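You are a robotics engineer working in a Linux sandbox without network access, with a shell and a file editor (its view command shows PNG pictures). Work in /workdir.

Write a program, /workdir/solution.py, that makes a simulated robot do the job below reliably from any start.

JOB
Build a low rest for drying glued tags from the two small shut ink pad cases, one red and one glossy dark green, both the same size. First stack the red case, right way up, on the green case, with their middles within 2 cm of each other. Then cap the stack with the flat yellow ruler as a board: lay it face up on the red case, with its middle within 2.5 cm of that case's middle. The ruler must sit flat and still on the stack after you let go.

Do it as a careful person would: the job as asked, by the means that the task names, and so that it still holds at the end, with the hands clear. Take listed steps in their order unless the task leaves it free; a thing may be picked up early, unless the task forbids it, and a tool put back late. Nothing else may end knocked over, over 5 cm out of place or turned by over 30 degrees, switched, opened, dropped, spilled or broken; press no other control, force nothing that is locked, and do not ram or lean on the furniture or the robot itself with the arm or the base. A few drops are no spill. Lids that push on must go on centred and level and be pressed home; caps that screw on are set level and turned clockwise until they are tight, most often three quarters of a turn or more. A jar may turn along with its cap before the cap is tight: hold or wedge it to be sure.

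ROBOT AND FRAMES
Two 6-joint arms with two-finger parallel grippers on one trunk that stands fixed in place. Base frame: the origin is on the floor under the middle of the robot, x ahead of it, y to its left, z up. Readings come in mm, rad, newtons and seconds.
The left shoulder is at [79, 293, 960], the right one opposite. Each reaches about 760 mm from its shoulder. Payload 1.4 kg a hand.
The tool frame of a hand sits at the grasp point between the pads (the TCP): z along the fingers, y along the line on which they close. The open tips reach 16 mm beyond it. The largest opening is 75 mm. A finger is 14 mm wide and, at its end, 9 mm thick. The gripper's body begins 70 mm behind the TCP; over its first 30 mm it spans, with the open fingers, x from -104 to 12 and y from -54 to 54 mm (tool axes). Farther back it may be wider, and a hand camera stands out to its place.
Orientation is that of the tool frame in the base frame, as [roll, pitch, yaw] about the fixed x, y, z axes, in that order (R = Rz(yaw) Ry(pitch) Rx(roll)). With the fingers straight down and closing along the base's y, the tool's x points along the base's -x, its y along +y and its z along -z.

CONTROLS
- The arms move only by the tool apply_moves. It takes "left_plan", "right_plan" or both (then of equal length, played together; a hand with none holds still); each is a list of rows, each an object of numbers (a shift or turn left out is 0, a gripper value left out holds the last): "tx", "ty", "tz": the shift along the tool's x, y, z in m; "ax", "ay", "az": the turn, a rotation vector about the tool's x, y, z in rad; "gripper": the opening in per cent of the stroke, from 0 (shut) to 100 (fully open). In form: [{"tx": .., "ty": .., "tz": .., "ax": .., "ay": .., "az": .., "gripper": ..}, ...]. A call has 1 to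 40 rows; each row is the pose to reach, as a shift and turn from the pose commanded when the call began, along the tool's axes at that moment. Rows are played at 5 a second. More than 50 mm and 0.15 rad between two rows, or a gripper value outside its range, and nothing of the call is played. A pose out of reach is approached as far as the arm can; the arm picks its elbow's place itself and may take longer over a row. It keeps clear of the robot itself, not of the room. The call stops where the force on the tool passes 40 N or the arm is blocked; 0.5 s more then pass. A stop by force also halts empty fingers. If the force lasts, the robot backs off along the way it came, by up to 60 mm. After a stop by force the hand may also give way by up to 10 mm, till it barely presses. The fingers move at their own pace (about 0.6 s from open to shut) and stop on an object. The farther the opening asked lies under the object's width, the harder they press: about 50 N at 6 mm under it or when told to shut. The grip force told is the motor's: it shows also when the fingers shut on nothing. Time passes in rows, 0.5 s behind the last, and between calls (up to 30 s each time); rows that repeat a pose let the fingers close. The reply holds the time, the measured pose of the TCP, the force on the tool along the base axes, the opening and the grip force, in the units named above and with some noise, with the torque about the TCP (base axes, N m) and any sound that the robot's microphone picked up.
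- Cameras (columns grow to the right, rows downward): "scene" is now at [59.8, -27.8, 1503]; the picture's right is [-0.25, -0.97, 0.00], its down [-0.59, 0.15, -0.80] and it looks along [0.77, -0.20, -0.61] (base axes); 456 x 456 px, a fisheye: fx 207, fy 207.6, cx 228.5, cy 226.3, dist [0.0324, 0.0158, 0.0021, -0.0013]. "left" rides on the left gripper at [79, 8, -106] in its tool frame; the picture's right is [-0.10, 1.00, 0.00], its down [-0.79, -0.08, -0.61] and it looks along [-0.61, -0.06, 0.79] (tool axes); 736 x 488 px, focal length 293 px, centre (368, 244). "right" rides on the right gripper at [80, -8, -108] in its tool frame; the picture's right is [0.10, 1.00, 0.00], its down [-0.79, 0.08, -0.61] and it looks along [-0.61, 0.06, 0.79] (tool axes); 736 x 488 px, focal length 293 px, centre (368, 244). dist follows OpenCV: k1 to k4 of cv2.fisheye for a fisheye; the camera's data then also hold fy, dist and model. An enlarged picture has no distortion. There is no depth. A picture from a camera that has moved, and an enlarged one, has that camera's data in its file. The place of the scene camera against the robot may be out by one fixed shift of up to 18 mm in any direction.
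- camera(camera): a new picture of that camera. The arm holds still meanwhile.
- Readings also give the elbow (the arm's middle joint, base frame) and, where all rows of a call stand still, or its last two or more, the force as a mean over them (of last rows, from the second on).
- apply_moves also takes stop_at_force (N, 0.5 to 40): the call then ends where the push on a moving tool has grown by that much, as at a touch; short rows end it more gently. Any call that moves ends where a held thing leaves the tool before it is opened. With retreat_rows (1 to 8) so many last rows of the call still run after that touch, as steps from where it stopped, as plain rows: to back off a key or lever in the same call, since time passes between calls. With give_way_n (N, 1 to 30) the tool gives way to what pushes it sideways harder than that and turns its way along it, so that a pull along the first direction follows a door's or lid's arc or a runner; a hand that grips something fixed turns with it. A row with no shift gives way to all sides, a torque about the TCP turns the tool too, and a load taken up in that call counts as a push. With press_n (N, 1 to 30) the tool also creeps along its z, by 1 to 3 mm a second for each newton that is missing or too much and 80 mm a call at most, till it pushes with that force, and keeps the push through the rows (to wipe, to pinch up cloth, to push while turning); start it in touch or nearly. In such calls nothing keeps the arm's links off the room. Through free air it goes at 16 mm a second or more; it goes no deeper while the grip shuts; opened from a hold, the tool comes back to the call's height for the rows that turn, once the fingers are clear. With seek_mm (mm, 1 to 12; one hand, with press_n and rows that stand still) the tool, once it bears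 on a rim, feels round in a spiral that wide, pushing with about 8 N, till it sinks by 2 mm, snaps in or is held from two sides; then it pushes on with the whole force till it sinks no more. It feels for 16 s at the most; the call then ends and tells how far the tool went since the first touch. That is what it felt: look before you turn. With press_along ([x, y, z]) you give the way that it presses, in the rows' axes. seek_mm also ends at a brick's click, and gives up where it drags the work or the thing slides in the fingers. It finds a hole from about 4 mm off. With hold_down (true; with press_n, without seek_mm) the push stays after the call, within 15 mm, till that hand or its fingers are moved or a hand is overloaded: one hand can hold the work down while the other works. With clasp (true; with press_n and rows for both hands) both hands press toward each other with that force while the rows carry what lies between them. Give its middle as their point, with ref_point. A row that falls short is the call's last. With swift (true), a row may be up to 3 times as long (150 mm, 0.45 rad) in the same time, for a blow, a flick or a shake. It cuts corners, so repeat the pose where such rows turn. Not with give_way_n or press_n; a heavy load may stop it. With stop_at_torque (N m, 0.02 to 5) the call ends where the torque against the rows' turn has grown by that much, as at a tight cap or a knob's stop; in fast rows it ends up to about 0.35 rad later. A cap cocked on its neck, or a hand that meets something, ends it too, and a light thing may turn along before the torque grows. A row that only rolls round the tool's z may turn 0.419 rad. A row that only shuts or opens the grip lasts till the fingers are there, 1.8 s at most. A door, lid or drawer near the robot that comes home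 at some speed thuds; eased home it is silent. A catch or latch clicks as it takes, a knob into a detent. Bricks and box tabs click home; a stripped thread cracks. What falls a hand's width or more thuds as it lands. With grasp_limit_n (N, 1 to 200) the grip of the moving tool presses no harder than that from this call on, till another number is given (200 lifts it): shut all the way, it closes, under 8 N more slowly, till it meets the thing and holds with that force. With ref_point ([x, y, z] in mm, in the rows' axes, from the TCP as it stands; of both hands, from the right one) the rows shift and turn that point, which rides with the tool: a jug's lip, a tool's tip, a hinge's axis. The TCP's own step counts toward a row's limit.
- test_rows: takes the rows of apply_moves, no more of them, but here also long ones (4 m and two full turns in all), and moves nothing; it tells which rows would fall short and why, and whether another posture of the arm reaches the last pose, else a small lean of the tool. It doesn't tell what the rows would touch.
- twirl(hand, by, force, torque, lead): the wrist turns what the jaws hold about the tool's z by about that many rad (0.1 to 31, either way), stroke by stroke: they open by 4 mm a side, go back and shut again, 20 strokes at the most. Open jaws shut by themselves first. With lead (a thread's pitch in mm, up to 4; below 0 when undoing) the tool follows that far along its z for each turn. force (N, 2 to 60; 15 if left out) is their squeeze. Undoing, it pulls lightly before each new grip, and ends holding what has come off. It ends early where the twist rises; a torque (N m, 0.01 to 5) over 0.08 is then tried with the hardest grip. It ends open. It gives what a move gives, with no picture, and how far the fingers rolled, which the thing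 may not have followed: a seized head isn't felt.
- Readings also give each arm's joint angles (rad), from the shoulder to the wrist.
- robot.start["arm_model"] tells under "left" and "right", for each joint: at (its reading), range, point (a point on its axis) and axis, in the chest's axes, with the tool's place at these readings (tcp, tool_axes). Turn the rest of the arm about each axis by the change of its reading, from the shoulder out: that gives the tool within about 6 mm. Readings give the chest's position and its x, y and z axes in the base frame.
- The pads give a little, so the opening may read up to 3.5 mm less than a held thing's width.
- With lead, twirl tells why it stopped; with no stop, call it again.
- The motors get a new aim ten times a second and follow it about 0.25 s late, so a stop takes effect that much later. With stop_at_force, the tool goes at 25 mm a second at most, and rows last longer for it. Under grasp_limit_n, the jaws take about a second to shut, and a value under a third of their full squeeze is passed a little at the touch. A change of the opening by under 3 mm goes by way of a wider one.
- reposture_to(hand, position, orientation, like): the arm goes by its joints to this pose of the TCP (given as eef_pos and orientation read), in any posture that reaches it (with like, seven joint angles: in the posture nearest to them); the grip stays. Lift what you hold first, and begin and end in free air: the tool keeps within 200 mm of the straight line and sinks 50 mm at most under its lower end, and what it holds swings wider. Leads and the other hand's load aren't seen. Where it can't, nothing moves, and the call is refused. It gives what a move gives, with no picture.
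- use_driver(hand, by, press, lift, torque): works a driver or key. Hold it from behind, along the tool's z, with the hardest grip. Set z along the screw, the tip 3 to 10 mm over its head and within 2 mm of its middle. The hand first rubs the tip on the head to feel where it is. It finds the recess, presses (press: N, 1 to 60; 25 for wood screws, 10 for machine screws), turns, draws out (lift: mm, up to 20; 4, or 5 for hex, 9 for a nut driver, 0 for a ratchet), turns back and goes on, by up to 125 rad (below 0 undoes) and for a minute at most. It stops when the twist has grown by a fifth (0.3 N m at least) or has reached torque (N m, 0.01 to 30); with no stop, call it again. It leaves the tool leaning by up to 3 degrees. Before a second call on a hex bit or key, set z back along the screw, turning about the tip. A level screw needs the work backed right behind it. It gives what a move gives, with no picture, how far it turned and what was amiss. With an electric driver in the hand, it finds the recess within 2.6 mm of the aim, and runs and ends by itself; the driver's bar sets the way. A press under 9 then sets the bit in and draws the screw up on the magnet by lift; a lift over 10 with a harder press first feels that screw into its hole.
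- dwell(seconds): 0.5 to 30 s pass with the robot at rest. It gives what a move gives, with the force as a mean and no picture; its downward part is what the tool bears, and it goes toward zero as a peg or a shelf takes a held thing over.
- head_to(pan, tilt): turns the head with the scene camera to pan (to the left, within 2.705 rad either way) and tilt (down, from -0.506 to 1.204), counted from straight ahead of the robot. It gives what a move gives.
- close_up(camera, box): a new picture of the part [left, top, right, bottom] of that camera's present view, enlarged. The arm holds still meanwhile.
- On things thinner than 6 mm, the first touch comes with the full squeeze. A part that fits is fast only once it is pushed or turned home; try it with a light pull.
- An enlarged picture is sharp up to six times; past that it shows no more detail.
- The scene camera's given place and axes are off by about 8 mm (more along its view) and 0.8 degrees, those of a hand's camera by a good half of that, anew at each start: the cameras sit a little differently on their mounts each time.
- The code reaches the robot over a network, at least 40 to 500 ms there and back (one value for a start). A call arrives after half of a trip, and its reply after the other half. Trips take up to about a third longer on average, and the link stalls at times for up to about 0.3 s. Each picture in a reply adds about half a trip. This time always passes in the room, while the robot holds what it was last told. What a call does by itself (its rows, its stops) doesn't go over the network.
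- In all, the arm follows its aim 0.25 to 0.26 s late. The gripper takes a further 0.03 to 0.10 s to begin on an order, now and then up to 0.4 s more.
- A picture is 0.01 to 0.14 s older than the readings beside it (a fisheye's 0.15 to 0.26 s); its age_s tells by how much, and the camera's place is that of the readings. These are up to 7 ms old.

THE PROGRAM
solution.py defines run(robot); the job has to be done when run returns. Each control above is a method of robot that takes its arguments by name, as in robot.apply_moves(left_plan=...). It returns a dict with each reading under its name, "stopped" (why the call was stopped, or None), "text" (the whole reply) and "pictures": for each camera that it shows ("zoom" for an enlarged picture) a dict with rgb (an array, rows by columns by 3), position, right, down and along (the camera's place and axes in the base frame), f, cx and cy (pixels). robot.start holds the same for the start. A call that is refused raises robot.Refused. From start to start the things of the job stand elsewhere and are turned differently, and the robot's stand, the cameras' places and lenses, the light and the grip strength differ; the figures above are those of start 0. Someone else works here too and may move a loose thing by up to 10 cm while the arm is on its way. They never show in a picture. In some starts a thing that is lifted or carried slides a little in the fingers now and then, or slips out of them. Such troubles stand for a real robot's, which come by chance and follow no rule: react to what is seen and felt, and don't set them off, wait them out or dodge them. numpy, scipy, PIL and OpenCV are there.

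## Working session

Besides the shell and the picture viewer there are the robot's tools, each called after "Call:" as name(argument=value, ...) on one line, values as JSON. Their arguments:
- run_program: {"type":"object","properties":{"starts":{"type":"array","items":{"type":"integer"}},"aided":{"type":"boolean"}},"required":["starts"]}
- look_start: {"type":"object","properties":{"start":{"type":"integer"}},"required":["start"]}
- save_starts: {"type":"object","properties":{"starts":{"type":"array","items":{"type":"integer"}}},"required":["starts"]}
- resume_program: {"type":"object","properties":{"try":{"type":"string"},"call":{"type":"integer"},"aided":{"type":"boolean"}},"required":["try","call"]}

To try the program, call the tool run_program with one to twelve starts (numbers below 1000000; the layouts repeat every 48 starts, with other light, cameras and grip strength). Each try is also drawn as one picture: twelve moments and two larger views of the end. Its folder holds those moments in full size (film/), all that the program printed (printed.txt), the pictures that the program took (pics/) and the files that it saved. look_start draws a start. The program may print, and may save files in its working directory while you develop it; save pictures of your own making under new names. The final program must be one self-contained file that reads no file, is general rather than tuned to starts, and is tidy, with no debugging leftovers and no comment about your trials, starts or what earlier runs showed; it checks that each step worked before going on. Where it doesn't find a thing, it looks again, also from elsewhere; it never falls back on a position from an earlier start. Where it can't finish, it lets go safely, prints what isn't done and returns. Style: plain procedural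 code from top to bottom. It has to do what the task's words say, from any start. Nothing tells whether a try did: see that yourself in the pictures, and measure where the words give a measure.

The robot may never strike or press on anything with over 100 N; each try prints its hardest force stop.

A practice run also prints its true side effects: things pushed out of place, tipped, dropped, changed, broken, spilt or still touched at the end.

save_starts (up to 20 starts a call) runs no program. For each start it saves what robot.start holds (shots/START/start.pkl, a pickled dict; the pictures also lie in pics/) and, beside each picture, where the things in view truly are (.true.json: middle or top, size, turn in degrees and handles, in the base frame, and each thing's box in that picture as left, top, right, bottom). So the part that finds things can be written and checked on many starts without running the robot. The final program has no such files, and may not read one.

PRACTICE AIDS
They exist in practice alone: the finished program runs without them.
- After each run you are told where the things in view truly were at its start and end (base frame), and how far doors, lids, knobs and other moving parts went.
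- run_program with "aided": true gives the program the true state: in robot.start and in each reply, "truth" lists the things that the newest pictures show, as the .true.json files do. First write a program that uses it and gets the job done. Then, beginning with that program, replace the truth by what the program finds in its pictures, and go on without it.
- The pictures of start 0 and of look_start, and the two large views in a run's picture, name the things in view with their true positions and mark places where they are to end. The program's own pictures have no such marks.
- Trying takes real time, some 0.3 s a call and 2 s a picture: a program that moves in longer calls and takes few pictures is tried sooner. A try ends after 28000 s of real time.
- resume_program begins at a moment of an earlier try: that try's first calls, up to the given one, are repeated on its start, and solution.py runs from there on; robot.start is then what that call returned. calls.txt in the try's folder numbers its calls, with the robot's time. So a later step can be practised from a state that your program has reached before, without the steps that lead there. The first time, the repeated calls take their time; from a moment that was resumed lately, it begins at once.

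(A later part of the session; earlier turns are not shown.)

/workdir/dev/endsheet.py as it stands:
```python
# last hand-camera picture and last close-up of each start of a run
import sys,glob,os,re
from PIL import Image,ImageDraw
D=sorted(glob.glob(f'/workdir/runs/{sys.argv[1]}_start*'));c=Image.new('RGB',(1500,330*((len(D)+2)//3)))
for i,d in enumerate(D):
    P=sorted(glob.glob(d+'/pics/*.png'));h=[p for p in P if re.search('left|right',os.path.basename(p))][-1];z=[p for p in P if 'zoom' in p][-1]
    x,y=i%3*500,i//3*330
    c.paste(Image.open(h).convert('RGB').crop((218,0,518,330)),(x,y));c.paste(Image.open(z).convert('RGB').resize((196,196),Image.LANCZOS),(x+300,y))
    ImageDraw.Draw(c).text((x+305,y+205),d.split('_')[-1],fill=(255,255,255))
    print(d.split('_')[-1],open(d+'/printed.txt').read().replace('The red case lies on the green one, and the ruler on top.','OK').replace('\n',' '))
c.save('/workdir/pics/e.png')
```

View /workdir/pics/e.png

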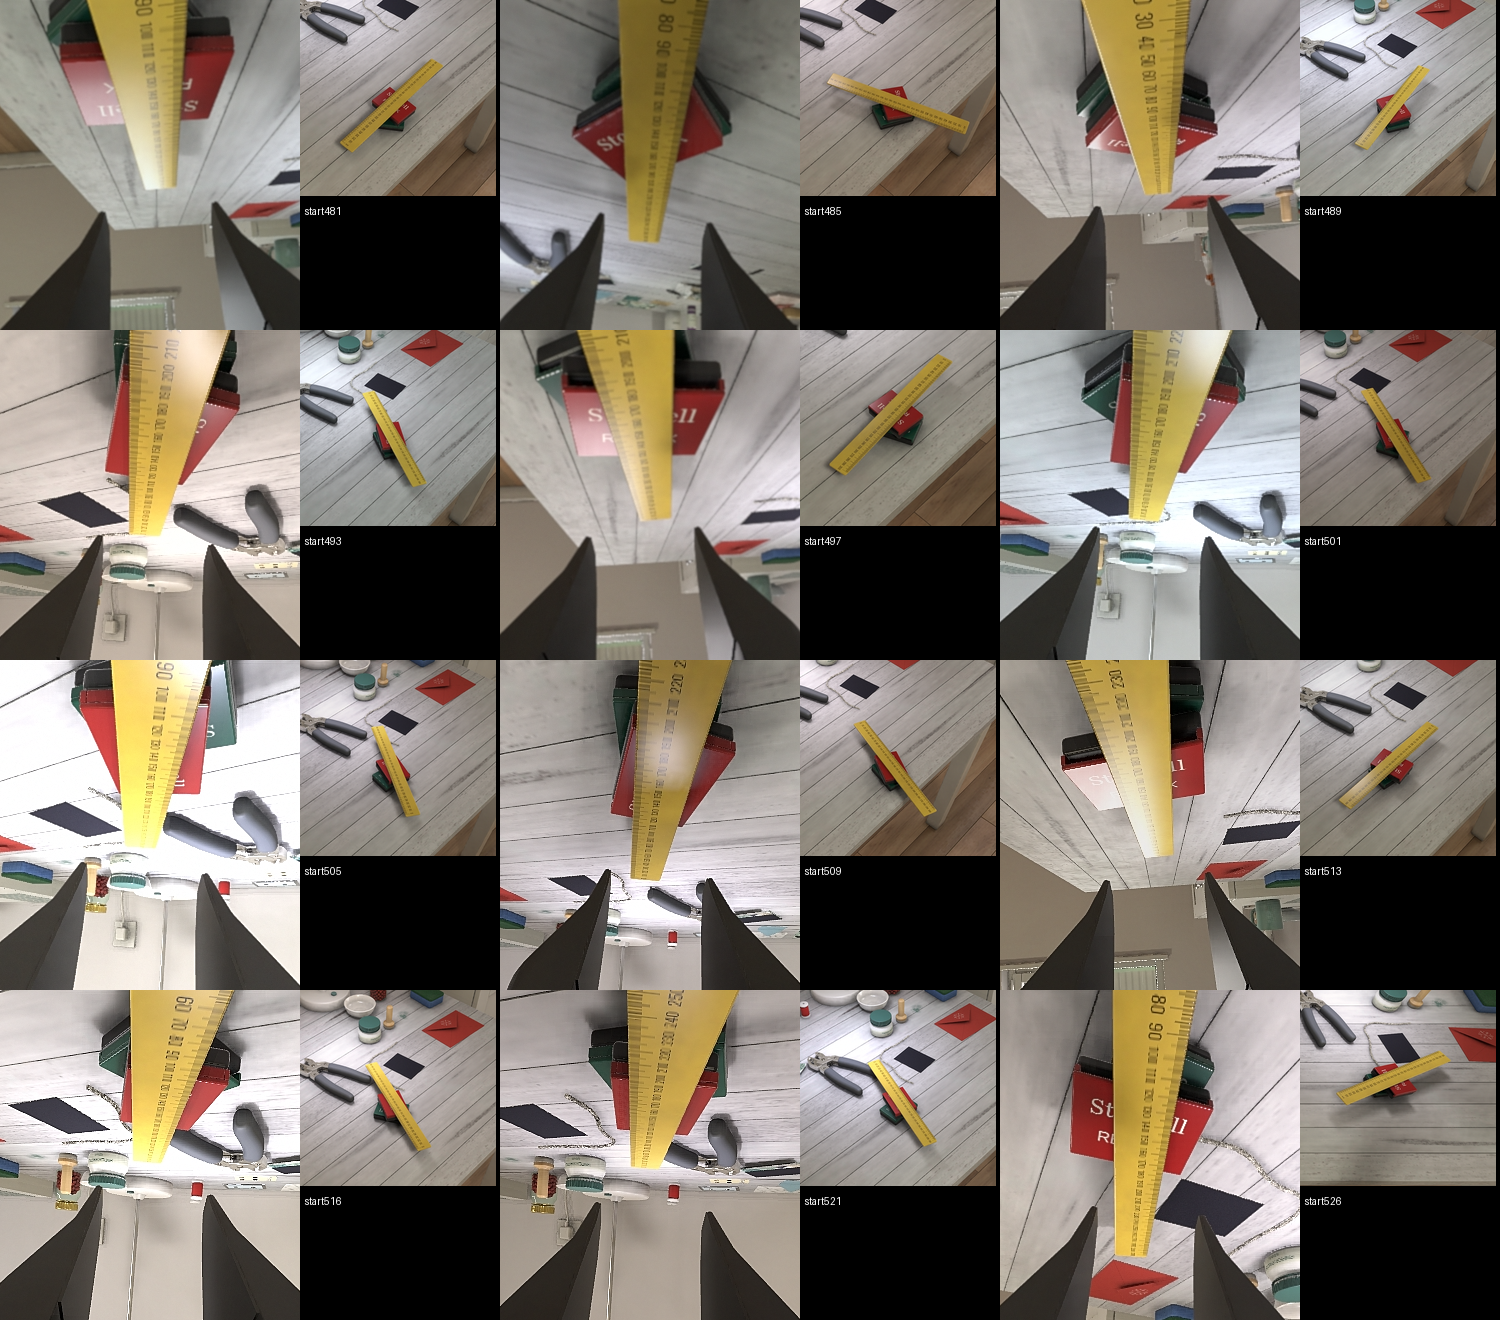

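Call:
run_program(starts=[528,530,531,532,534,535,536,538,539,540,542,543])

```text
start 528: the program ran to its end; ended at 212 s after 166 calls; force stops 0; side effects: none; picture: runs/036_start528/film.png
truly, at the start (base frame, mm): ink pad middle [483.0, 45.0, 768.0], turned -40.0 degrees; ink pad middle [704.0, -59.0, 768.0], turned 44.0 degrees; ruler middle [530.0, 107.0, 761.0], turned 136.0 degrees; red ink pad lid middle [482.0, 43.0, 778.0], turned to -0.0 degrees (shut 0.0, open 150.0); card scrap middle [445.0, 325.0, 760.0], turned -31.0 degrees; black card strip middle [564.0, 246.0, 760.0]; gift tag middle [336.0, 435.0, 760.0], turned 53.0 degrees; patterned paper strip middle [637.0, 210.0, 761.0]; gift tag middle [276.0, 488.0, 760.0], turned 40.0 degrees
truly, at the end (base frame, mm): ink pad middle [710.0, -59.0, 788.0], turned 19.0 degrees; ink pad middle [704.0, -59.0, 768.0], turned 44.0 degrees; ruler middle [711.0, -60.0, 801.0], turned 150.0 degrees; gift tag middle [226.0, 552.0, 760.0], turned 57.0 degrees; journal card middle [283.0, 637.0, 760.0], turned -52.0 degrees; gift tag middle [276.0, 488.0, 760.0], turned 40.0 degrees; journal card middle [357.0, 576.0, 760.0], turned -40.0 degrees; gift tag middle [336.0, 435.0, 760.0], turned 53.0 degrees; journal card middle [421.0, 506.0, 760.0], turned -49.0 degrees; rubber stamp middle [449.0, 647.0, 773.0], turned -50.0 degrees; pencil middle [367.0, 792.0, 764.0], turned 43.0 degrees; rubber stamp middle [502.0, 594.0, 773.0], turned -41.0 degrees; pencil middle [399.0, 774.0, 764.0], turned 47.0 degrees; corner rounder lever middle [552.0, 474.0, 809.0], turned to -0.0 degrees (shut 0.0, open 16.0); corner rounder middle [541.0, 463.0, 783.0], turned -45.0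 degrees; card scrap middle [445.0, 325.0, 760.0], turned -31.0 degrees
truly, parts that move: red ink pad lid turns from 0 (shut) to 150 (open) degrees: -0 at the start, -0 to -0 on the way, -0 at the end; corner rounder lever turns from 0 (shut) to 16 (open) degrees: -0 at the start, -0 to -0 on the way, -0 at the end; green ink pad lid turns from 0 (shut) to 150 (open) degrees: -0 at the start, -0 to -0 on the way, -0 at the end; finished flipbook cover turns from 0 (shut) to 160 (open) degrees: -0 at the start, -0 to -0 on the way, -0 at the end; finished flipbook flap turns from -8 (shut) to 150 (open) degrees: -0 at the start, -0 to -0 on the way, -0 at the end; punch pliers handle turns from 0 (shut) to 19 (open) degrees: -0 at the start, -0 to -0 on the way, -0 at the end; white flipbook page turns from 0 (shut) to 125 (open) degrees: -0 at the start, -0 to -0 on the way, -0 at the end; closure flap turns from 0 (shut) to 178 (open) degrees: 163 at the start, 163 to 163 on the way, 163 at the end
The red case lies on the green one, and the ruler on top.

start 530: the program ran to its end; ended at 279 s after 184 calls; force stops 0; side effects: none; picture: runs/036_start530/film.png
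truly, at the start (base frame, mm): ink pad middle [486.0, 15.0, 768.0], turned 61.0 degrees; ink pad middle [535.0, -89.0, 768.0], turned -162.0 degrees; ruler middle [340.0, 103.0, 761.0], turned 65.0 degrees; green ink pad lid middle [534.0, -87.0, 778.0], turned to -0.0 degrees (shut 0.0, open 150.0); red ink pad lid middle [488.0, 14.0, 778.0], turned to -0.0 degrees (shut 0.0, open 150.0); black card strip middle [458.0, 282.0, 760.0]; card scrap middle [339.0, 361.0, 760.0], turned -31.0 degrees; patterned paper strip middle [531.0, 245.0, 761.0]; gift tag middle [230.0, 470.0, 760.0], turned 53.0 degrees; corner rounder lever middle [446.0, 510.0, 809.0], turned to -0.0 degrees (shut 0.0, open 16.0); finished flipbook cover middle [597.0, 394.0, 772.0], turned to -0.0 degrees (shut 0.0, open 160.0); corner rounder middle [435.0, 499.0, 783.0], turned -45.0 degrees; finished flipbook middle [607.0, 387.0, 768.0], turned -45.0 degrees
truly, at the end (base frame, mm): ink pad middle [528.0, -86.0, 788.0], turned 58.0 degrees; ink pad middle [535.0, -89.0, 768.0], turned -162.0 degrees; ruler middle [532.0, -84.0, 801.0], turned 63.0 degrees; journal card middle [251.0, 612.0, 760.0], turned -40.0 degrees; gift tag middle [170.0, 523.0, 760.0], turned 40.0 degrees; journal card middle [315.0, 541.0, 760.0], turned -49.0 degrees; gift tag middle [230.0, 470.0, 760.0], turned 53.0 degrees; rubber stamp middle [343.0, 682.0, 773.0], turned -50.0 degrees; rubber stamp middle [396.0, 629.0, 773.0], turned -41.0 degrees; corner rounder lever middle [446.0, 510.0, 809.0], turned to -0.0 degrees (shut 0.0, open 16.0); corner rounder middle [435.0, 499.0, 783.0], turned -45.0 degrees; card scrap middle [339.0, 361.0, 760.0], turned -31.0 degrees; pencil middle [293.0, 810.0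, 764.0], turned 47.0 degrees; embosser lever middle [578.0, 641.0, 834.0], turned to -0.0 degrees (shut 0.0, open 28.0); upper embosser die middle [595.0, 659.0, 789.0], slid to -0.0 (shut 0.0, open 8.0); paper tape roll middle [477.0, 831.0, 767.0], turned -45.0 degrees
truly, parts that move: green ink pad lid turns from 0 (shut) to 150 (open) degrees: -0 at the start, -0 to -0 on the way, -0 at the end; red ink pad lid turns from 0 (shut) to 150 (open) degrees: -0 at the start, -0 to -0 on the way, -0 at the end; corner rounder lever turns from 0 (shut) to 16 (open) degrees: -0 at the start, -0 to -0 on the way, -0 at the end; finished flipbook cover turns from 0 (shut) to 160 (open) degrees: -0 at the start, -0 to -0 on the way, -0 at the end; embosser lever turns from 0 (shut) to 28 (open) degrees: -0 at the start, -0 to -0 on the way, -0 at the end; upper embosser die slides from 0 (shut) to 8 (open) mm: -0 at the start, -0 to -0 on the way, -0 at the end; corner rounder punch slides from 0 (shut) to 7 (open) mm: -0 at the start, -0 to -0 on the way, -0 at the end; punch pliers handle turns from 0 (shut) to 19 (open) degrees: -0 at the start, -0 to -0 on the way, -0 at the end
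Lost hold of the ruler.
Lost hold of the ruler.
The red case lies on the green one, and the ruler on top.

start 531: the program ran to its end; ended at 278 s after 187 calls; force stops 0; side effects: none; picture: runs/036_start531/film.png
truly, at the start (base frame, mm): ink pad middle [532.0, 43.0, 768.0], turned -100.0 degrees; ink pad middle [679.0, -49.0, 768.0], turned -104.0 degrees; ruler middle [378.0, 271.0, 761.0], turned -52.0 degrees; red ink pad lid middle [530.0, 43.0, 778.0], turned to -0.0 degrees (shut 0.0, open 150.0); card scrap middle [410.0, 431.0, 760.0], turned -31.0 degrees; black card strip middle [529.0, 352.0, 760.0]; gift tag middle [301.0, 541.0, 760.0], turned 53.0 degrees; green ink pad lid middle [677.0, -49.0, 778.0], turned to -0.0 degrees (shut 0.0, open 150.0); patterned paper strip middle [601.0, 316.0, 761.0]; gift tag middle [240.0, 594.0, 760.0], turned 40.0 degrees; corner rounder lever middle [517.0, 580.0, 809.0], turned to -0.0 degrees (shut 0.0, open 16.0)
truly, at the end (base frame, mm): ink pad middle [683.0, -49.0, 788.0], turned -155.0 degrees; ink pad middle [679.0, -50.0, 768.0], turned -104.0 degrees; ruler middle [687.0, -48.0, 801.0], turned 26.0 degrees; gift tag middle [240.0, 594.0, 760.0], turned 40.0 degrees; gift tag middle [191.0, 658.0, 760.0], turned 57.0 degrees; gift tag middle [301.0, 541.0, 760.0], turned 53.0 degrees; journal card middle [322.0, 682.0, 760.0], turned -40.0 degrees; journal card middle [247.0, 742.0, 760.0], turned -52.0 degrees; journal card middle [385.0, 612.0, 760.0], turned -49.0 degrees; card scrap middle [410.0, 431.0, 760.0], turned -31.0 degrees; rubber stamp middle [414.0, 753.0, 773.0], turned -50.0 degrees; corner rounder lever middle [517.0, 580.0, 809.0], turned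 to -0.0 degrees (shut 0.0, open 16.0); rubber stamp middle [467.0, 700.0, 773.0], turned -41.0 degrees; corner rounder middle [506.0, 569.0, 783.0], turned -45.0 degrees; pencil middle [364.0, 880.0, 764.0], turned 47.0 degrees
truly, parts that move: red ink pad lid turns from 0 (shut) to 150 (open) degrees: -0 at the start, -0 to -0 on the way, -0 at the end; green ink pad lid turns from 0 (shut) to 150 (open) degrees: -0 at the start, -0 to -0 on the way, -0 at the end; corner rounder lever turns from 0 (shut) to 16 (open) degrees: -0 at the start, -0 to -0 on the way, -0 at the end; corner rounder punch slides from 0 (shut) to 7 (open) mm: -0 at the start, -0 to -0 on the way, -0 at the end; punch pliers handle turns from 0 (shut) to 19 (open) degrees: -0 at the start, -0 to -0 on the way, -0 at the end; finished flipbook cover turns from 0 (shut) to 160 (open) degrees: -0 at the start, -0 to -0 on the way, -0 at the end; white flipbook page turns from 0 (shut) to 125 (open) degrees: -0 at the start, -0 to -0 on the way, -0 at the end; closure flap turns from 0 (shut) to 178 (open) degrees: 163 at the start, 163 to 163 on the way, 163 at the end
The red case lies on the green one, and the ruler on top.

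start 532: the program ran to its end; ended at 122 s after 106 calls; force stops 0; side effects: none; picture: runs/036_start532/film.png
truly, at the start (base frame, mm): ink pad middle [598.0, -129.0, 768.0], turned -126.0 degrees; ink pad middle [689.0, 4.0, 768.0], turned -28.0 degrees; ruler middle [462.0, 217.0, 761.0], turned -139.0 degrees; card scrap middle [481.0, 361.0, 760.0], turned -31.0 degrees; black card strip middle [599.0, 282.0, 760.0]; gift tag middle [371.0, 470.0, 760.0], turned 53.0 degrees; patterned paper strip middle [672.0, 245.0, 761.0]; gift tag middle [311.0, 523.0, 760.0], turned 40.0 degrees; journal card middle [456.0, 541.0, 760.0], turned -49.0 degrees; corner rounder lever middle [587.0, 510.0, 809.0], turned to -0.0 degrees (shut 0.0, open 16.0); corner rounder middle [576.0, 499.0, 783.0], turned -45.0 degrees; green ink pad lid middle [688.0, 2.0, 778.0], turned to -0.0 degrees (shut 0.0, open 150.0); journal card middle [392.0, 612.0, 760.0], turned -40.0 degrees; finished flipbook middle [748.0, 387.0, 768.0], turned -45.0 degrees; red ink pad lid middle [596.0, -128.0, 778.0], turned to -0.0 degrees (shut 0.0, open 150.0)
truly, at the end (base frame, mm): ink pad middle [691.0, 6.0, 788.0], turned -152.0 degrees; ink pad middle [689.0, 4.0, 768.0], turned -28.0 degrees; ruler middle [681.0, -1.0, 801.0], turned -152.0 degrees; gift tag middle [262.0, 587.0, 760.0], turned 57.0 degrees; gift tag middle [311.0, 523.0, 760.0], turned 40.0 degrees; journal card middle [318.0, 672.0, 760.0], turned -52.0 degrees; gift tag middle [371.0, 470.0, 760.0], turned 53.0 degrees; journal card middle [392.0, 612.0, 760.0], turned -40.0 degrees; journal card middle [456.0, 541.0, 760.0], turned -49.0 degrees; rubber stamp middle [484.0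, 682.0, 773.0], turned -50.0 degrees; rubber stamp middle [537.0, 629.0, 773.0], turned -41.0 degrees; pencil middle [435.0, 810.0, 764.0], turned 47.0 degrees; card scrap middle [481.0, 361.0, 760.0], turned -31.0 degrees; corner rounder lever middle [587.0, 510.0, 809.0], turned to -0.0 degrees (shut 0.0, open 16.0); corner rounder middle [576.0, 499.0, 783.0], turned -45.0 degrees
truly, parts that move: corner rounder lever turns from 0 (shut) to 16 (open) degrees: -0 at the start, -0 to -0 on the way, -0 at the end; green ink pad lid turns from 0 (shut) to 150 (open) degrees: -0 at the start, -0 to -0 on the way, -0 at the end; red ink pad lid turns from 0 (shut) to 150 (open) degrees: -0 at the start, -0 to -0 on the way, -0 at the end; punch pliers handle turns from 0 (shut) to 19 (open) degrees: -0 at the start, -0 to -0 on the way, -0 at the end; corner rounder punch slides from 0 (shut) to 7 (open) mm: -0 at the start, -0 to -0 on the way, -0 at the end
The red case lies on the green one, and the ruler on top.

start 534: the program ran to its end; ended at 188 s after 165 calls; force stops 0; side effects: none; picture: runs/036_start534/film.png
truly, at the start (base frame, mm): ink pad middle [519.0, -175.0, 768.0], turned 124.0 degrees; ink pad middle [620.0, -112.0, 768.0], turned 91.0 degrees; ruler middle [422.0, 71.0, 761.0], turned 54.0 degrees; black card strip middle [493.0, 246.0, 760.0]; red ink pad lid middle [521.0, -174.0, 778.0], turned to -0.0 degrees (shut 0.0, open 150.0); card scrap middle [375.0, 325.0, 760.0], turned -31.0 degrees; patterned paper strip middle [566.0, 210.0, 761.0]; green ink pad lid middle [622.0, -112.0, 778.0], turned to -0.0 degrees (shut 0.0, open 150.0); gift tag middle [265.0, 435.0, 760.0], turned 53.0 degrees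; white chenille tie middle [593.0, 348.0, 763.0]; white chenille tie middle [619.0, 358.0, 777.0]; finished flipbook cover middle [633.0, 358.0, 772.0], turned to -0.0 degrees (shut 0.0, open 160.0); corner rounder middle [470.0, 463.0, 783.0], turned -45.0 degrees; finished flipbook middle [642.0, 352.0, 768.0], turned -45.0 degrees
truly, at the end (base frame, mm): ink pad middle [624.0, -113.0, 788.0], turned -178.0 degrees; ink pad middle [620.0, -112.0, 768.0], turned 91.0 degrees; ruler middle [625.0, -114.0, 801.0], turned 36.0 degrees; journal card middle [286.0, 576.0, 760.0], turned -40.0 degrees; journal card middle [212.0, 636.0, 760.0], turned -52.0 degrees; gift tag middle [156.0, 552.0, 760.0], turned 57.0 degrees; gift tag middle [205.0, 488.0, 760.0], turned 40.0 degrees; journal card middle [350.0, 506.0, 760.0], turned -49.0 degrees; gift tag middle [265.0, 435.0, 760.0], turned 53.0 degrees; rubber stamp middle [378.0, 647.0, 773.0], turned -50.0 degrees; rubber stamp middle [431.0, 594.0, 773.0], turned -41.0 degrees; corner rounder lever middle [481.0, 474.0, 809.0], turned to -0.0 degrees (shut 0.0, open 16.0); pencil middle [329.0, 774.0, 764.0], turned 47.0 degrees; pencil middle [297.0, 792.0, 764.0], turned 43.0 degrees; corner rounder middle [470.0, 463.0, 783.0], turned -45.0 degrees; card scrap middle [375.0, 325.0, 760.0], turned -31.0 degrees
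truly, parts that move: red ink pad lid turns from 0 (shut) to 150 (open) degrees: -0 at the start, -0 to -0 on the way, -0 at the end; green ink pad lid turns from 0 (shut) to 150 (open) degrees: -0 at the start, -0 to -0 on the way, -0 at the end; finished flipbook cover turns from 0 (shut) to 160 (open) degrees: -0 at the start, -0 to -0 on the way, -0 at the end; corner rounder lever turns from 0 (shut) to 16 (open) degrees: -0 at the start, -0 to -0 on the way, -0 at the end; punch pliers handle turns from 0 (shut) to 19 (open) degrees: -0 at the start, -0 to -0 on the way, -0 at the end; corner rounder punch slides from 0 (shut) to 7 (open) mm: -0 at the start, -0 to -0 on the way, -0 at the end
Lost hold of the ruler.
The red case lies on the green one, and the ruler on top.

start 535: the program ran to its end; ended at 231 s after 189 calls; force stops 0; side effects: none; picture: runs/036_start535/film.png
truly, at the start (base frame, mm): ink pad middle [390.0, 61.0, 768.0], turned -13.0 degrees; ink pad middle [619.0, -11.0, 768.0], turned 94.0 degrees; ruler middle [491.0, 157.0, 761.0], turned 132.0 degrees; red ink pad lid middle [390.0, 59.0, 778.0], turned to -0.0 degrees (shut 0.0, open 150.0); green ink pad lid middle [621.0, -10.0, 778.0], turned to -0.0 degrees (shut 0.0, open 150.0); card scrap middle [410.0, 431.0, 760.0], turned -31.0 degrees; black card strip middle [529.0, 352.0, 760.0]; patterned paper strip middle [601.0, 316.0, 761.0]; gift tag middle [301.0, 541.0, 760.0], turned 53.0 degrees
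truly, at the end (base frame, mm): ink pad middle [624.0, -7.0, 788.0], turned -37.0 degrees; ink pad middle [619.0, -11.0, 768.0], turned 94.0 degrees; ruler middle [624.0, -9.0, 801.0], turned 143.0 degrees; gift tag middle [240.0, 594.0, 760.0], turned 40.0 degrees; gift tag middle [301.0, 541.0, 760.0], turned 53.0 degrees; gift tag middle [191.0, 658.0, 760.0], turned 57.0 degrees; journal card middle [322.0, 682.0, 760.0], turned -40.0 degrees; journal card middle [385.0, 612.0, 760.0], turned -49.0 degrees; journal card middle [247.0, 742.0, 760.0], turned -52.0 degrees; card scrap middle [410.0, 431.0, 760.0], turned -31.0 degrees; corner rounder lever middle [517.0, 580.0, 809.0], turned to -0.0 degrees (shut 0.0, open 16.0); rubber stamp middle [414.0, 753.0, 773.0], turned -50.0 degrees; rubber stamp middle [467.0, 700.0, 773.0], turned -41.0 degrees; corner rounder middle [506.0, 569.0, 783.0], turned -45.0 degrees; pencil middle [364.0, 880.0, 764.0], turned 47.0 degrees
truly, parts that move: red ink pad lid turns from 0 (shut) to 150 (open) degrees: -0 at the start, -0 to -0 on the way, -0 at the end; green ink pad lid turns from 0 (shut) to 150 (open) degrees: -0 at the start, -0 to -0 on the way, -0 at the end; corner rounder lever turns from 0 (shut) to 16 (open) degrees: -0 at the start, -0 to -0 on the way, -0 at the end; punch pliers handle turns from 0 (shut) to 19 (open) degrees: -0 at the start, -0 to -0 on the way, -0 at the end; closure flap turns from 0 (shut) to 178 (open) degrees: 163 at the start, 163 to 163 on the way, 163 at the end; black flipbook cover turns from 0 (shut) to 178 (open) degrees: -0 at the start, -0 to -0 on the way, -0 at the end; finished flipbook flap turns from -8 (shut) to 150 (open) degrees: -0 at the start, -0 to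 -0 on the way, -0 at the end; finished flipbook cover turns from 0 (shut) to 160 (open) degrees: -0 at the start, -0 to -0 on the way, -0 at the end
The red case doesn't sit well in the fingers; laying it down for a new grip.
Lost hold of the ruler.
The red case lies on the green one, and the ruler on top.

start 536: the program ran to its end; ended at 236 s after 168 calls; force stops 0; side effects: none; picture: runs/036_start536/film.png
truly, at the start (base frame, mm): ink pad middle [498.0, -153.0, 768.0], turned 143.0 degrees; ruler middle [529.0, 82.0, 761.0], turned 132.0 degrees; card scrap middle [445.0, 325.0, 760.0], turned -31.0 degrees; black card strip middle [564.0, 246.0, 760.0]; red ink pad lid middle [499.0, -151.0, 778.0], turned to -0.0 degrees (shut 0.0, open 150.0); gift tag middle [336.0, 435.0, 760.0], turned 53.0 degrees; patterned paper strip middle [637.0, 210.0, 761.0]; gift tag middle [276.0, 488.0, 760.0], turned 40.0 degrees
truly, at the end (base frame, mm): ink pad middle [734.0, -188.0, 788.0], turned -169.0 degrees; ink pad middle [730.0, -188.0, 768.0], turned -149.0 degrees; ruler middle [730.0, -192.0, 801.0], turned 16.0 degrees; gift tag middle [226.0, 552.0, 760.0], turned 57.0 degrees; gift tag middle [276.0, 488.0, 760.0], turned 40.0 degrees; journal card middle [283.0, 636.0, 760.0], turned -52.0 degrees; journal card middle [357.0, 576.0, 760.0], turned -40.0 degrees; gift tag middle [336.0, 435.0, 760.0], turned 53.0 degrees; journal card middle [421.0, 506.0, 760.0], turned -49.0 degrees; rubber stamp middle [449.0, 647.0, 773.0], turned -50.0 degrees; rubber stamp middle [502.0, 594.0, 773.0], turned -41.0 degrees; pencil middle [368.0, 792.0, 764.0], turned 43.0 degrees; pencil middle [400.0, 774.0, 764.0],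 turned 47.0 degrees; corner rounder lever middle [552.0, 474.0, 809.0], turned to -0.0 degrees (shut 0.0, open 16.0); card scrap middle [445.0, 325.0, 760.0], turned -31.0 degrees; corner rounder middle [541.0, 463.0, 783.0], turned -45.0 degrees
truly, parts that move: red ink pad lid turns from 0 (shut) to 150 (open) degrees: -0 at the start, -0 to -0 on the way, -0 at the end; corner rounder lever turns from 0 (shut) to 16 (open) degrees: -0 at the start, -0 to -0 on the way, -0 at the end; green ink pad lid turns from 0 (shut) to 150 (open) degrees: -0 at the start, -0 to -0 on the way, -0 at the end; punch pliers handle turns from 0 (shut) to 19 (open) degrees: -0 at the start, -0 to -0 on the way, -0 at the end; finished flipbook cover turns from 0 (shut) to 160 (open) degrees: -0 at the start, -0 to -0 on the way, -0 at the end; finished flipbook flap turns from -8 (shut) to 150 (open) degrees: -0 at the start, -0 to -0 on the way, -0 at the end; closure flap turns from 0 (shut) to 178 (open) degrees: 163 at the start, 163 to 163 on the way, 163 at the end; corner rounder punch slides from 0 (shut) to 7 (open) mm: -0 at the start, -0 to -0 on the way, -0 at the end
The red case lies on the green one, and the ruler on top.

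start 538: the program ran to its end; ended at 293 s after 239 calls; force stops 0; side effects: none; picture: runs/036_start538/film.png
truly, at the start (base frame, mm): ink pad middle [512.0, -6.0, 768.0], turned 82.0 degrees; ink pad middle [671.0, -173.0, 768.0], turned 46.0 degrees; ruler middle [346.0, 110.0, 761.0], turned 11.0 degrees; red ink pad lid middle [514.0, -6.0, 778.0], turned to -0.0 degrees (shut 0.0, open 150.0); green ink pad lid middle [673.0, -175.0, 778.0], turned to -0.0 degrees (shut 0.0, open 150.0); card scrap middle [410.0, 361.0, 760.0], turned -31.0 degrees; black card strip middle [529.0, 282.0, 760.0]; gift tag middle [301.0, 470.0, 760.0], turned 53.0 degrees; patterned paper strip middle [601.0, 245.0, 761.0]
truly, at the end (base frame, mm): ink pad middle [675.0, -173.0, 788.0], turned 22.0 degrees; ink pad middle [671.0, -173.0, 768.0], turned 46.0 degrees; ruler middle [678.0, -173.0, 801.0], turned 12.0 degrees; gift tag middle [191.0, 587.0, 760.0], turned 57.0 degrees; gift tag middle [240.0, 523.0, 760.0], turned 40.0 degrees; journal card middle [247.0, 672.0, 760.0], turned -52.0 degrees; journal card middle [322.0, 612.0, 760.0], turned -40.0 degrees; gift tag middle [301.0, 470.0, 760.0], turned 53.0 degrees; journal card middle [385.0, 541.0, 760.0], turned -49.0 degrees; rubber stamp middle [414.0, 682.0, 773.0], turned -50.0 degrees; rubber stamp middle [467.0, 629.0, 773.0], turned -41.0 degrees; corner rounder lever middle [517.0, 510.0, 809.0], turned to -0.0 degrees (shut 0.0, open 16.0); pencil middle [364.0, 810.0, 764.0], turned 47.0 degrees; pencil middle [332.0, 827.0, 764.0], turned 43.0 degrees; card scrap middle [410.0, 361.0, 760.0], turned -31.0 degrees; corner rounder middle [506.0, 499.0, 783.0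], turned -45.0 degrees
truly, parts that move: red ink pad lid turns from 0 (shut) to 150 (open) degrees: -0 at the start, -0 to 20.2 on the way, -0 at the end; green ink pad lid turns from 0 (shut) to 150 (open) degrees: -0 at the start, -0 to -0 on the way, -0 at the end; corner rounder lever turns from 0 (shut) to 16 (open) degrees: -0 at the start, -0 to -0 on the way, -0 at the end; punch pliers handle turns from 0 (shut) to 19 (open) degrees: -0 at the start, -0 to -0 on the way, -0 at the end; corner rounder punch slides from 0 (shut) to 7 (open) mm: -0 at the start, -0 to -0 on the way, -0 at the end
The red case doesn't sit well in the fingers; laying it down for a new grip.
The red case doesn't sit well in the fingers; laying it down for a new grip.
Lost hold of the ruler.
The red case lies on the green one, and the ruler on top.

start 539: the program ran to its end; ended at 213 s after 141 calls; force stops 0; side effects: none; picture: runs/036_start539/film.png
truly, at the start (base frame, mm): ink pad middle [422.0, -22.0, 768.0], turned 87.0 degrees; ink pad middle [652.0, -115.0, 768.0], turned 137.0 degrees; ruler middle [363.0, 187.0, 761.0], turned -87.0 degrees; red ink pad lid middle [424.0, -22.0, 778.0], turned to -0.0 degrees (shut 0.0, open 150.0); card scrap middle [410.0, 361.0, 760.0], turned -31.0 degrees; green ink pad lid middle [653.0, -113.0, 778.0], turned to -0.0 degrees (shut 0.0, open 150.0); black card strip middle [529.0, 282.0, 760.0]; patterned paper strip middle [601.0, 245.0, 761.0]; gift tag middle [301.0, 470.0, 760.0], turned 53.0 degrees; gift tag middle [240.0, 523.0, 760.0], turned 40.0 degrees
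truly, at the end (base frame, mm): ink pad middle [654.0, -114.0, 788.0], turned 42.0 degrees; ink pad middle [652.0, -115.0, 768.0], turned 137.0 degrees; ruler middle [654.0, -115.0, 801.0], turned -152.0 degrees; gift tag middle [240.0, 523.0, 760.0], turned 40.0 degrees; gift tag middle [191.0, 587.0, 760.0], turned 57.0 degrees; journal card middle [322.0, 612.0, 760.0], turned -40.0 degrees; gift tag middle [301.0, 470.0, 760.0], turned 53.0 degrees; journal card middle [247.0, 672.0, 760.0], turned -52.0 degrees; journal card middle [385.0, 541.0, 760.0], turned -49.0 degrees; rubber stamp middle [414.0, 682.0, 773.0], turned -50.0 degrees; rubber stamp middle [467.0, 629.0, 773.0], turned -41.0 degrees; corner rounder lever middle [517.0, 510.0, 809.0], turned to -0.0 degrees (shut 0.0, open 16.0); card scrap middle [410.0, 361.0, 760.0], turned -31.0 degrees; corner rounder middle [506.0, 499.0, 783.0], turned -45.0 degrees; pencil middle [364.0, 810.0, 764.0], turned 47.0 degrees; pencil middle [332.0, 827.0, 764.0], turned 43.0 degrees
truly, parts that move: red ink pad lid turns from 0 (shut) to 150 (open) degrees: -0 at the start, -0 to -0 on the way, -0 at the end; green ink pad lid turns from 0 (shut) to 150 (open) degrees: -0 at the start, -0 to -0 on the way, -0 at the end; corner rounder lever turns from 0 (shut) to 16 (open) degrees: -0 at the start, -0 to -0 on the way, -0 at the end; embosser lever turns from 0 (shut) to 28 (open) degrees: -0 at the start, -0 to -0 on the way, -0 at the end; punch pliers handle turns from 0 (shut) to 19 (open) degrees: -0 at the start, -0 to -0 on the way, -0 at the end; corner rounder punch slides from 0 (shut) to 7 (open) mm: -0 at the start, -0 to -0 on the way, -0 at the end
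Lost hold of the ruler.
The red case lies on the green one, and the ruler on top.

start 540: the program ran to its end; ended at 187 s after 156 calls; force stops 0; side effects: none; picture: runs/036_start540/film.png
truly, at the start (base frame, mm): ink pad middle [496.0, -15.0, 768.0], turned -109.0 degrees; ink pad middle [659.0, -119.0, 768.0], turned 56.0 degrees; ruler middle [480.0, 90.0, 761.0], turned 37.0 degrees; red ink pad lid middle [494.0, -14.0, 778.0], turned to -0.0 degrees (shut 0.0, open 150.0); green ink pad lid middle [661.0, -120.0, 778.0], turned to -0.0 degrees (shut 0.0, open 150.0); card scrap middle [445.0, 396.0, 760.0], turned -31.0 degrees; black card strip middle [564.0, 317.0, 760.0]; patterned paper strip middle [637.0, 280.0, 761.0]; gift tag middle [336.0, 506.0, 760.0], turned 53.0 degrees
truly, at the end (base frame, mm): ink pad middle [667.0, -117.0, 788.0], turned -154.0 degrees; ink pad middle [659.0, -119.0, 768.0], turned 56.0 degrees; ruler middle [669.0, -118.0, 801.0], turned 26.0 degrees; gift tag middle [276.0, 559.0, 760.0], turned 40.0 degrees; gift tag middle [226.0, 622.0, 760.0], turned 57.0 degrees; gift tag middle [336.0, 506.0, 760.0], turned 53.0 degrees; journal card middle [357.0, 647.0, 760.0], turned -40.0 degrees; journal card middle [283.0, 707.0, 760.0], turned -52.0 degrees; journal card middle [421.0, 576.0, 760.0], turned -49.0 degrees; rubber stamp middle [449.0, 718.0, 773.0], turned -50.0 degrees; card scrap middle [445.0, 396.0, 760.0], turned -31.0 degrees; rubber stamp middle [502.0, 665.0, 773.0], turned -41.0 degrees; corner rounder lever middle [552.0, 545.0, 809.0], turned to -0.0 degrees (shut 0.0, open 16.0); corner rounder middle [541.0, 534.0, 783.0], turned -45.0 degrees; pencil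 middle [368.0, 863.0, 764.0], turned 43.0 degrees
truly, parts that move: red ink pad lid turns from 0 (shut) to 150 (open) degrees: -0 at the start, -0 to -0 on the way, -0 at the end; green ink pad lid turns from 0 (shut) to 150 (open) degrees: -0 at the start, -0 to -0 on the way, -0 at the end; corner rounder lever turns from 0 (shut) to 16 (open) degrees: -0 at the start, -0 to -0 on the way, -0 at the end; punch pliers handle turns from 0 (shut) to 19 (open) degrees: -0 at the start, -0 to -0 on the way, -0 at the end; corner rounder punch slides from 0 (shut) to 7 (open) mm: -0 at the start, -0 to -0 on the way, -0 at the end
The red case doesn't sit well in the fingers; laying it down for a new grip.
The red case lies on the green one, and the ruler on top.

start 542: the program ran to its end; ended at 168 s after 116 calls; force stops 0; side effects: none; picture: runs/036_start542/film.png
truly, at the start (base frame, mm): ink pad middle [552.0, -110.0, 768.0], turned -140.0 degrees; ink pad middle [700.0, -69.0, 768.0], turned 101.0 degrees; ruler middle [441.0, 150.0, 761.0], turned 120.0 degrees; red ink pad lid middle [550.0, -109.0, 778.0], turned to -0.0 degrees (shut 0.0, open 150.0); card scrap middle [481.0, 361.0, 760.0], turned -31.0 degrees; black card strip middle [599.0, 282.0, 760.0]; green ink pad lid middle [702.0, -69.0, 778.0], turned to -0.0 degrees (shut 0.0, open 150.0); gift tag middle [371.0, 470.0, 760.0], turned 53.0 degrees; patterned paper strip middle [672.0, 245.0, 761.0]
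truly, at the end (base frame, mm): ink pad middle [699.0, -73.0, 788.0], turned -159.0 degrees; ink pad middle [700.0, -69.0, 768.0], turned 101.0 degrees; ruler middle [708.0, -77.0, 801.0], turned 152.0 degrees; gift tag middle [262.0, 587.0, 760.0], turned 57.0 degrees; gift tag middle [311.0, 523.0, 760.0], turned 40.0 degrees; journal card middle [318.0, 672.0, 760.0], turned -52.0 degrees; journal card middle [392.0, 612.0, 760.0], turned -40.0 degrees; gift tag middle [371.0, 470.0, 760.0], turned 53.0 degrees; journal card middle [456.0, 541.0, 760.0], turned -49.0 degrees; rubber stamp middle [484.0, 682.0, 773.0], turned -50.0 degrees; rubber stamp middle [537.0, 629.0, 773.0], turned -41.0 degrees; pencil middle [403.0, 827.0, 764.0], turned 43.0 degrees; pencil middle [435.0, 810.0, 764.0], turned 47.0 degrees; card scrap middle [481.0, 361.0, 760.0], turned -31.0 degrees; corner rounder lever middle [587.0, 510.0, 809.0], turned to -0.0 degrees (shut 0.0, open 16.0); corner rounder middle [576.0, 499.0, 783.0], turned -45.0 degrees
truly, parts that move: red ink pad lid turns from 0 (shut) to 150 (open) degrees: -0 at the start, -0 to -0 on the way, -0 at the end; green ink pad lid turns from 0 (shut) to 150 (open) degrees: -0 at the start, -0 to -0 on the way, -0 at the end; corner rounder lever turns from 0 (shut) to 16 (open) degrees: -0 at the start, -0 to -0 on the way, -0 at the end; corner rounder punch slides from 0 (shut) to 7 (open) mm: -0 at the start, -0 to -0 on the way, -0 at the end; punch pliers handle turns from 0 (shut) to 19 (open) degrees: -0 at the start, -0 to -0 on the way, -0 at the end; finished flipbook cover turns from 0 (shut) to 160 (open) degrees: -0 at the start, -0 to -0 on the way, -0 at the end; white flipbook page turns from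 0 (shut) to 125 (open) degrees: -0 at the start, -0 to -0 on the way, -0 at the end; closure flap turns from 0 (shut) to 178 (open) degrees: 163 at the start, 163 to 163 on the way, 163 at the end
The red case lies on the green one, and the ruler on top.

start 543: the program ran to its end; ended at 176 s after 116 calls; force stops 0; side effects: none; picture: runs/036_start543/film.png
truly, at the start (base frame, mm): ink pad middle [583.0, -20.0, 768.0], turned 40.0 degrees; ink pad middle [671.0, 43.0, 768.0], turned 179.0 degrees; ruler middle [383.0, 203.0, 761.0], turned 128.0 degrees; card scrap middle [445.0, 396.0, 760.0], turned -31.0 degrees; black card strip middle [564.0, 317.0, 760.0]; patterned paper strip middle [637.0, 280.0, 761.0]; gift tag middle [336.0, 506.0, 760.0], turned 53.0 degrees; red ink pad lid middle [584.0, -21.0, 778.0], turned to -0.0 degrees (shut 0.0, open 150.0); corner rounder lever middle [552.0, 545.0, 809.0], turned to -0.0 degrees (shut 0.0, open 16.0); white chenille tie middle [663.0, 418.0, 763.0]; corner rounder middle [541.0, 534.0, 783.0], turned -45.0 degrees; journal card middle [421.0, 576.0, 760.0], turned -49.0 degrees; white chenille tie middle [690.0, 428.0, 777.0]; green ink pad lid middle [671.0, 45.0, 778.0], turned to -0.0 degrees (shut 0.0, open 150.0); finished flipbook cover middle [703.0, 429.0, 772.0], turned to -0.0 degrees (shut 0.0, open 160.0); finished flipbook middle [713.0, 423.0, 768.0], turned -45.0 degrees
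truly, at the end (base frame, mm): ink pad middle [671.0, 43.0, 788.0], turned 29.0 degrees; ink pad middle [671.0, 43.0, 768.0], turned 179.0 degrees; ruler middle [672.0, 42.0, 801.0], turned 155.0 degrees; gift tag middle [276.0, 559.0, 760.0], turned 40.0 degrees; gift tag middle [226.0, 622.0, 760.0], turned 57.0 degrees; gift tag middle [336.0, 506.0, 760.0], turned 53.0 degrees; journal card middle [357.0, 647.0, 760.0], turned -40.0 degrees; journal card middle [283.0, 707.0, 760.0], turned -52.0 degrees; journal card middle [421.0, 576.0, 760.0], turned -49.0 degrees; rubber stamp middle [449.0, 718.0, 773.0], turned -50.0 degrees; rubber stamp middle [502.0, 665.0, 773.0], turned -41.0 degrees; card scrap middle [445.0, 396.0, 760.0], turned -31.0 degrees; corner rounder lever middle [552.0, 545.0, 809.0], turned to -0.0 degrees (shut 0.0, open 16.0); corner rounder middle [541.0, 534.0, 783.0], turned -45.0 degrees; pencil middle [368.0, 863.0, 764.0], turned 43.0 degrees
truly, parts that move: red ink pad lid turns from 0 (shut) to 150 (open) degrees: -0 at the start, -0 to -0 on the way, -0 at the end; corner rounder lever turns from 0 (shut) to 16 (open) degrees: -0 at the start, -0 to -0 on the way, -0 at the end; green ink pad lid turns from 0 (shut) to 150 (open) degrees: -0 at the start, -0 to -0 on the way, -0 at the end; finished flipbook cover turns from 0 (shut) to 160 (open) degrees: -0 at the start, -0 to -0 on the way, -0 at the end; corner rounder punch slides from 0 (shut) to 7 (open) mm: -0 at the start, -0 to -0 on the way, -0 at the end; punch pliers handle turns from 0 (shut) to 19 (open) degrees: -0 at the start, -0 to -0 on the way, -0 at the end; closure flap turns from 0 (shut) to 178 (open) degrees: 163 at the start, 163 to 163 on the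 way, 163 at the end; black flipbook cover turns from 0 (shut) to 178 (open) degrees: -0 at the start, -0 to -0 on the way, -0 at the end
The red case lies on the green one, and the ruler on top.
```

```bash
cd /workdir; python dev/endsheet.py 036 | cut -c1-60; for d in runs/02[2-9]*/ runs/03[1-35]*/; do [ -f $d/notes.txt ] && python3 - $d <<'E'
import sys,re
d=sys.argv[1];L=open(d+'notes.txt').read().splitlines();o='';w=None
for l in L:
    m=re.match(r'\[(\d+)\] width (\S+)',l)
    if m: w=int(m[1]);o+=' '+('R' if float(m[2])>45 else 'r')
    m=re.match(r'\[(\d+)\] LOST',l)
    if m: o+=f'!{int(m[1])-w}'
    if 'NOTE loose' in l: o+='~'
print(d[5:-1].replace('_start',':'),o,end=' |')
E
done
```

```text
start528 OK 
start530 Lost hold of the ruler. Lost hold of the ruler. OK 
start531 OK 
start532 OK 
start534 Lost hold of the ruler. OK 
start535 The red case doesn't sit well in the fingers; layin
start536 OK 
start538 The red case doesn't sit well in the fingers; layin
start539 Lost hold of the ruler. OK 
start540 The red case doesn't sit well in the fingers; layin
start542 OK 
start543 OK 
022:49  R R r!7 r!5 r!5 r |022:50  R R r |022:54  R R r r |022:57  R R r r |022:69  R R R r |023:101  R r |023:105  R r |023:113  R r r |023:114  R R r |023:116  R r |023:119  R r |023:125  R R r |023:97  R r r |024:113  R r |024:114  R r r R r |024:116  R r |024:146  R r |024:147  R!5 R r r!8 r!5 r |024:154  R r!5 r!7 r |024:160  R r |024:97  R r |025:148  R r |025:151  R r |025:155  R!5 R~ R r |025:156  R r |025:157  R R r |025:158  R r |025:163  R r!5 r |025:166  R r |025:174  R r r |025:195  R r |026:192  R R r |026:198  R r |026:200  R r r |026:207  R r |026:213  R R r!5 r |026:216  R r |026:217  R!7 R~ R~ R r r |026:218  R r!5 r |026:219  R r |026:220  R r |026:221  R R r |026:223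  R r |028:36  |029:36  R R r |029:84  R R r |031:46  |032:142  R r |032:46  R r |032:94  R r!5 r!7 r |033:132  R!7 R R r |033:180  R!7 R!7 R r |033:190  R r!4 r!7 r |033:243  R r |033:256  R r |033:259  R r!7 r!7 r |033:261  R R r |033:269  R R~ R r |033:88  R r r |033:92  R r |035:516  R R r |
```

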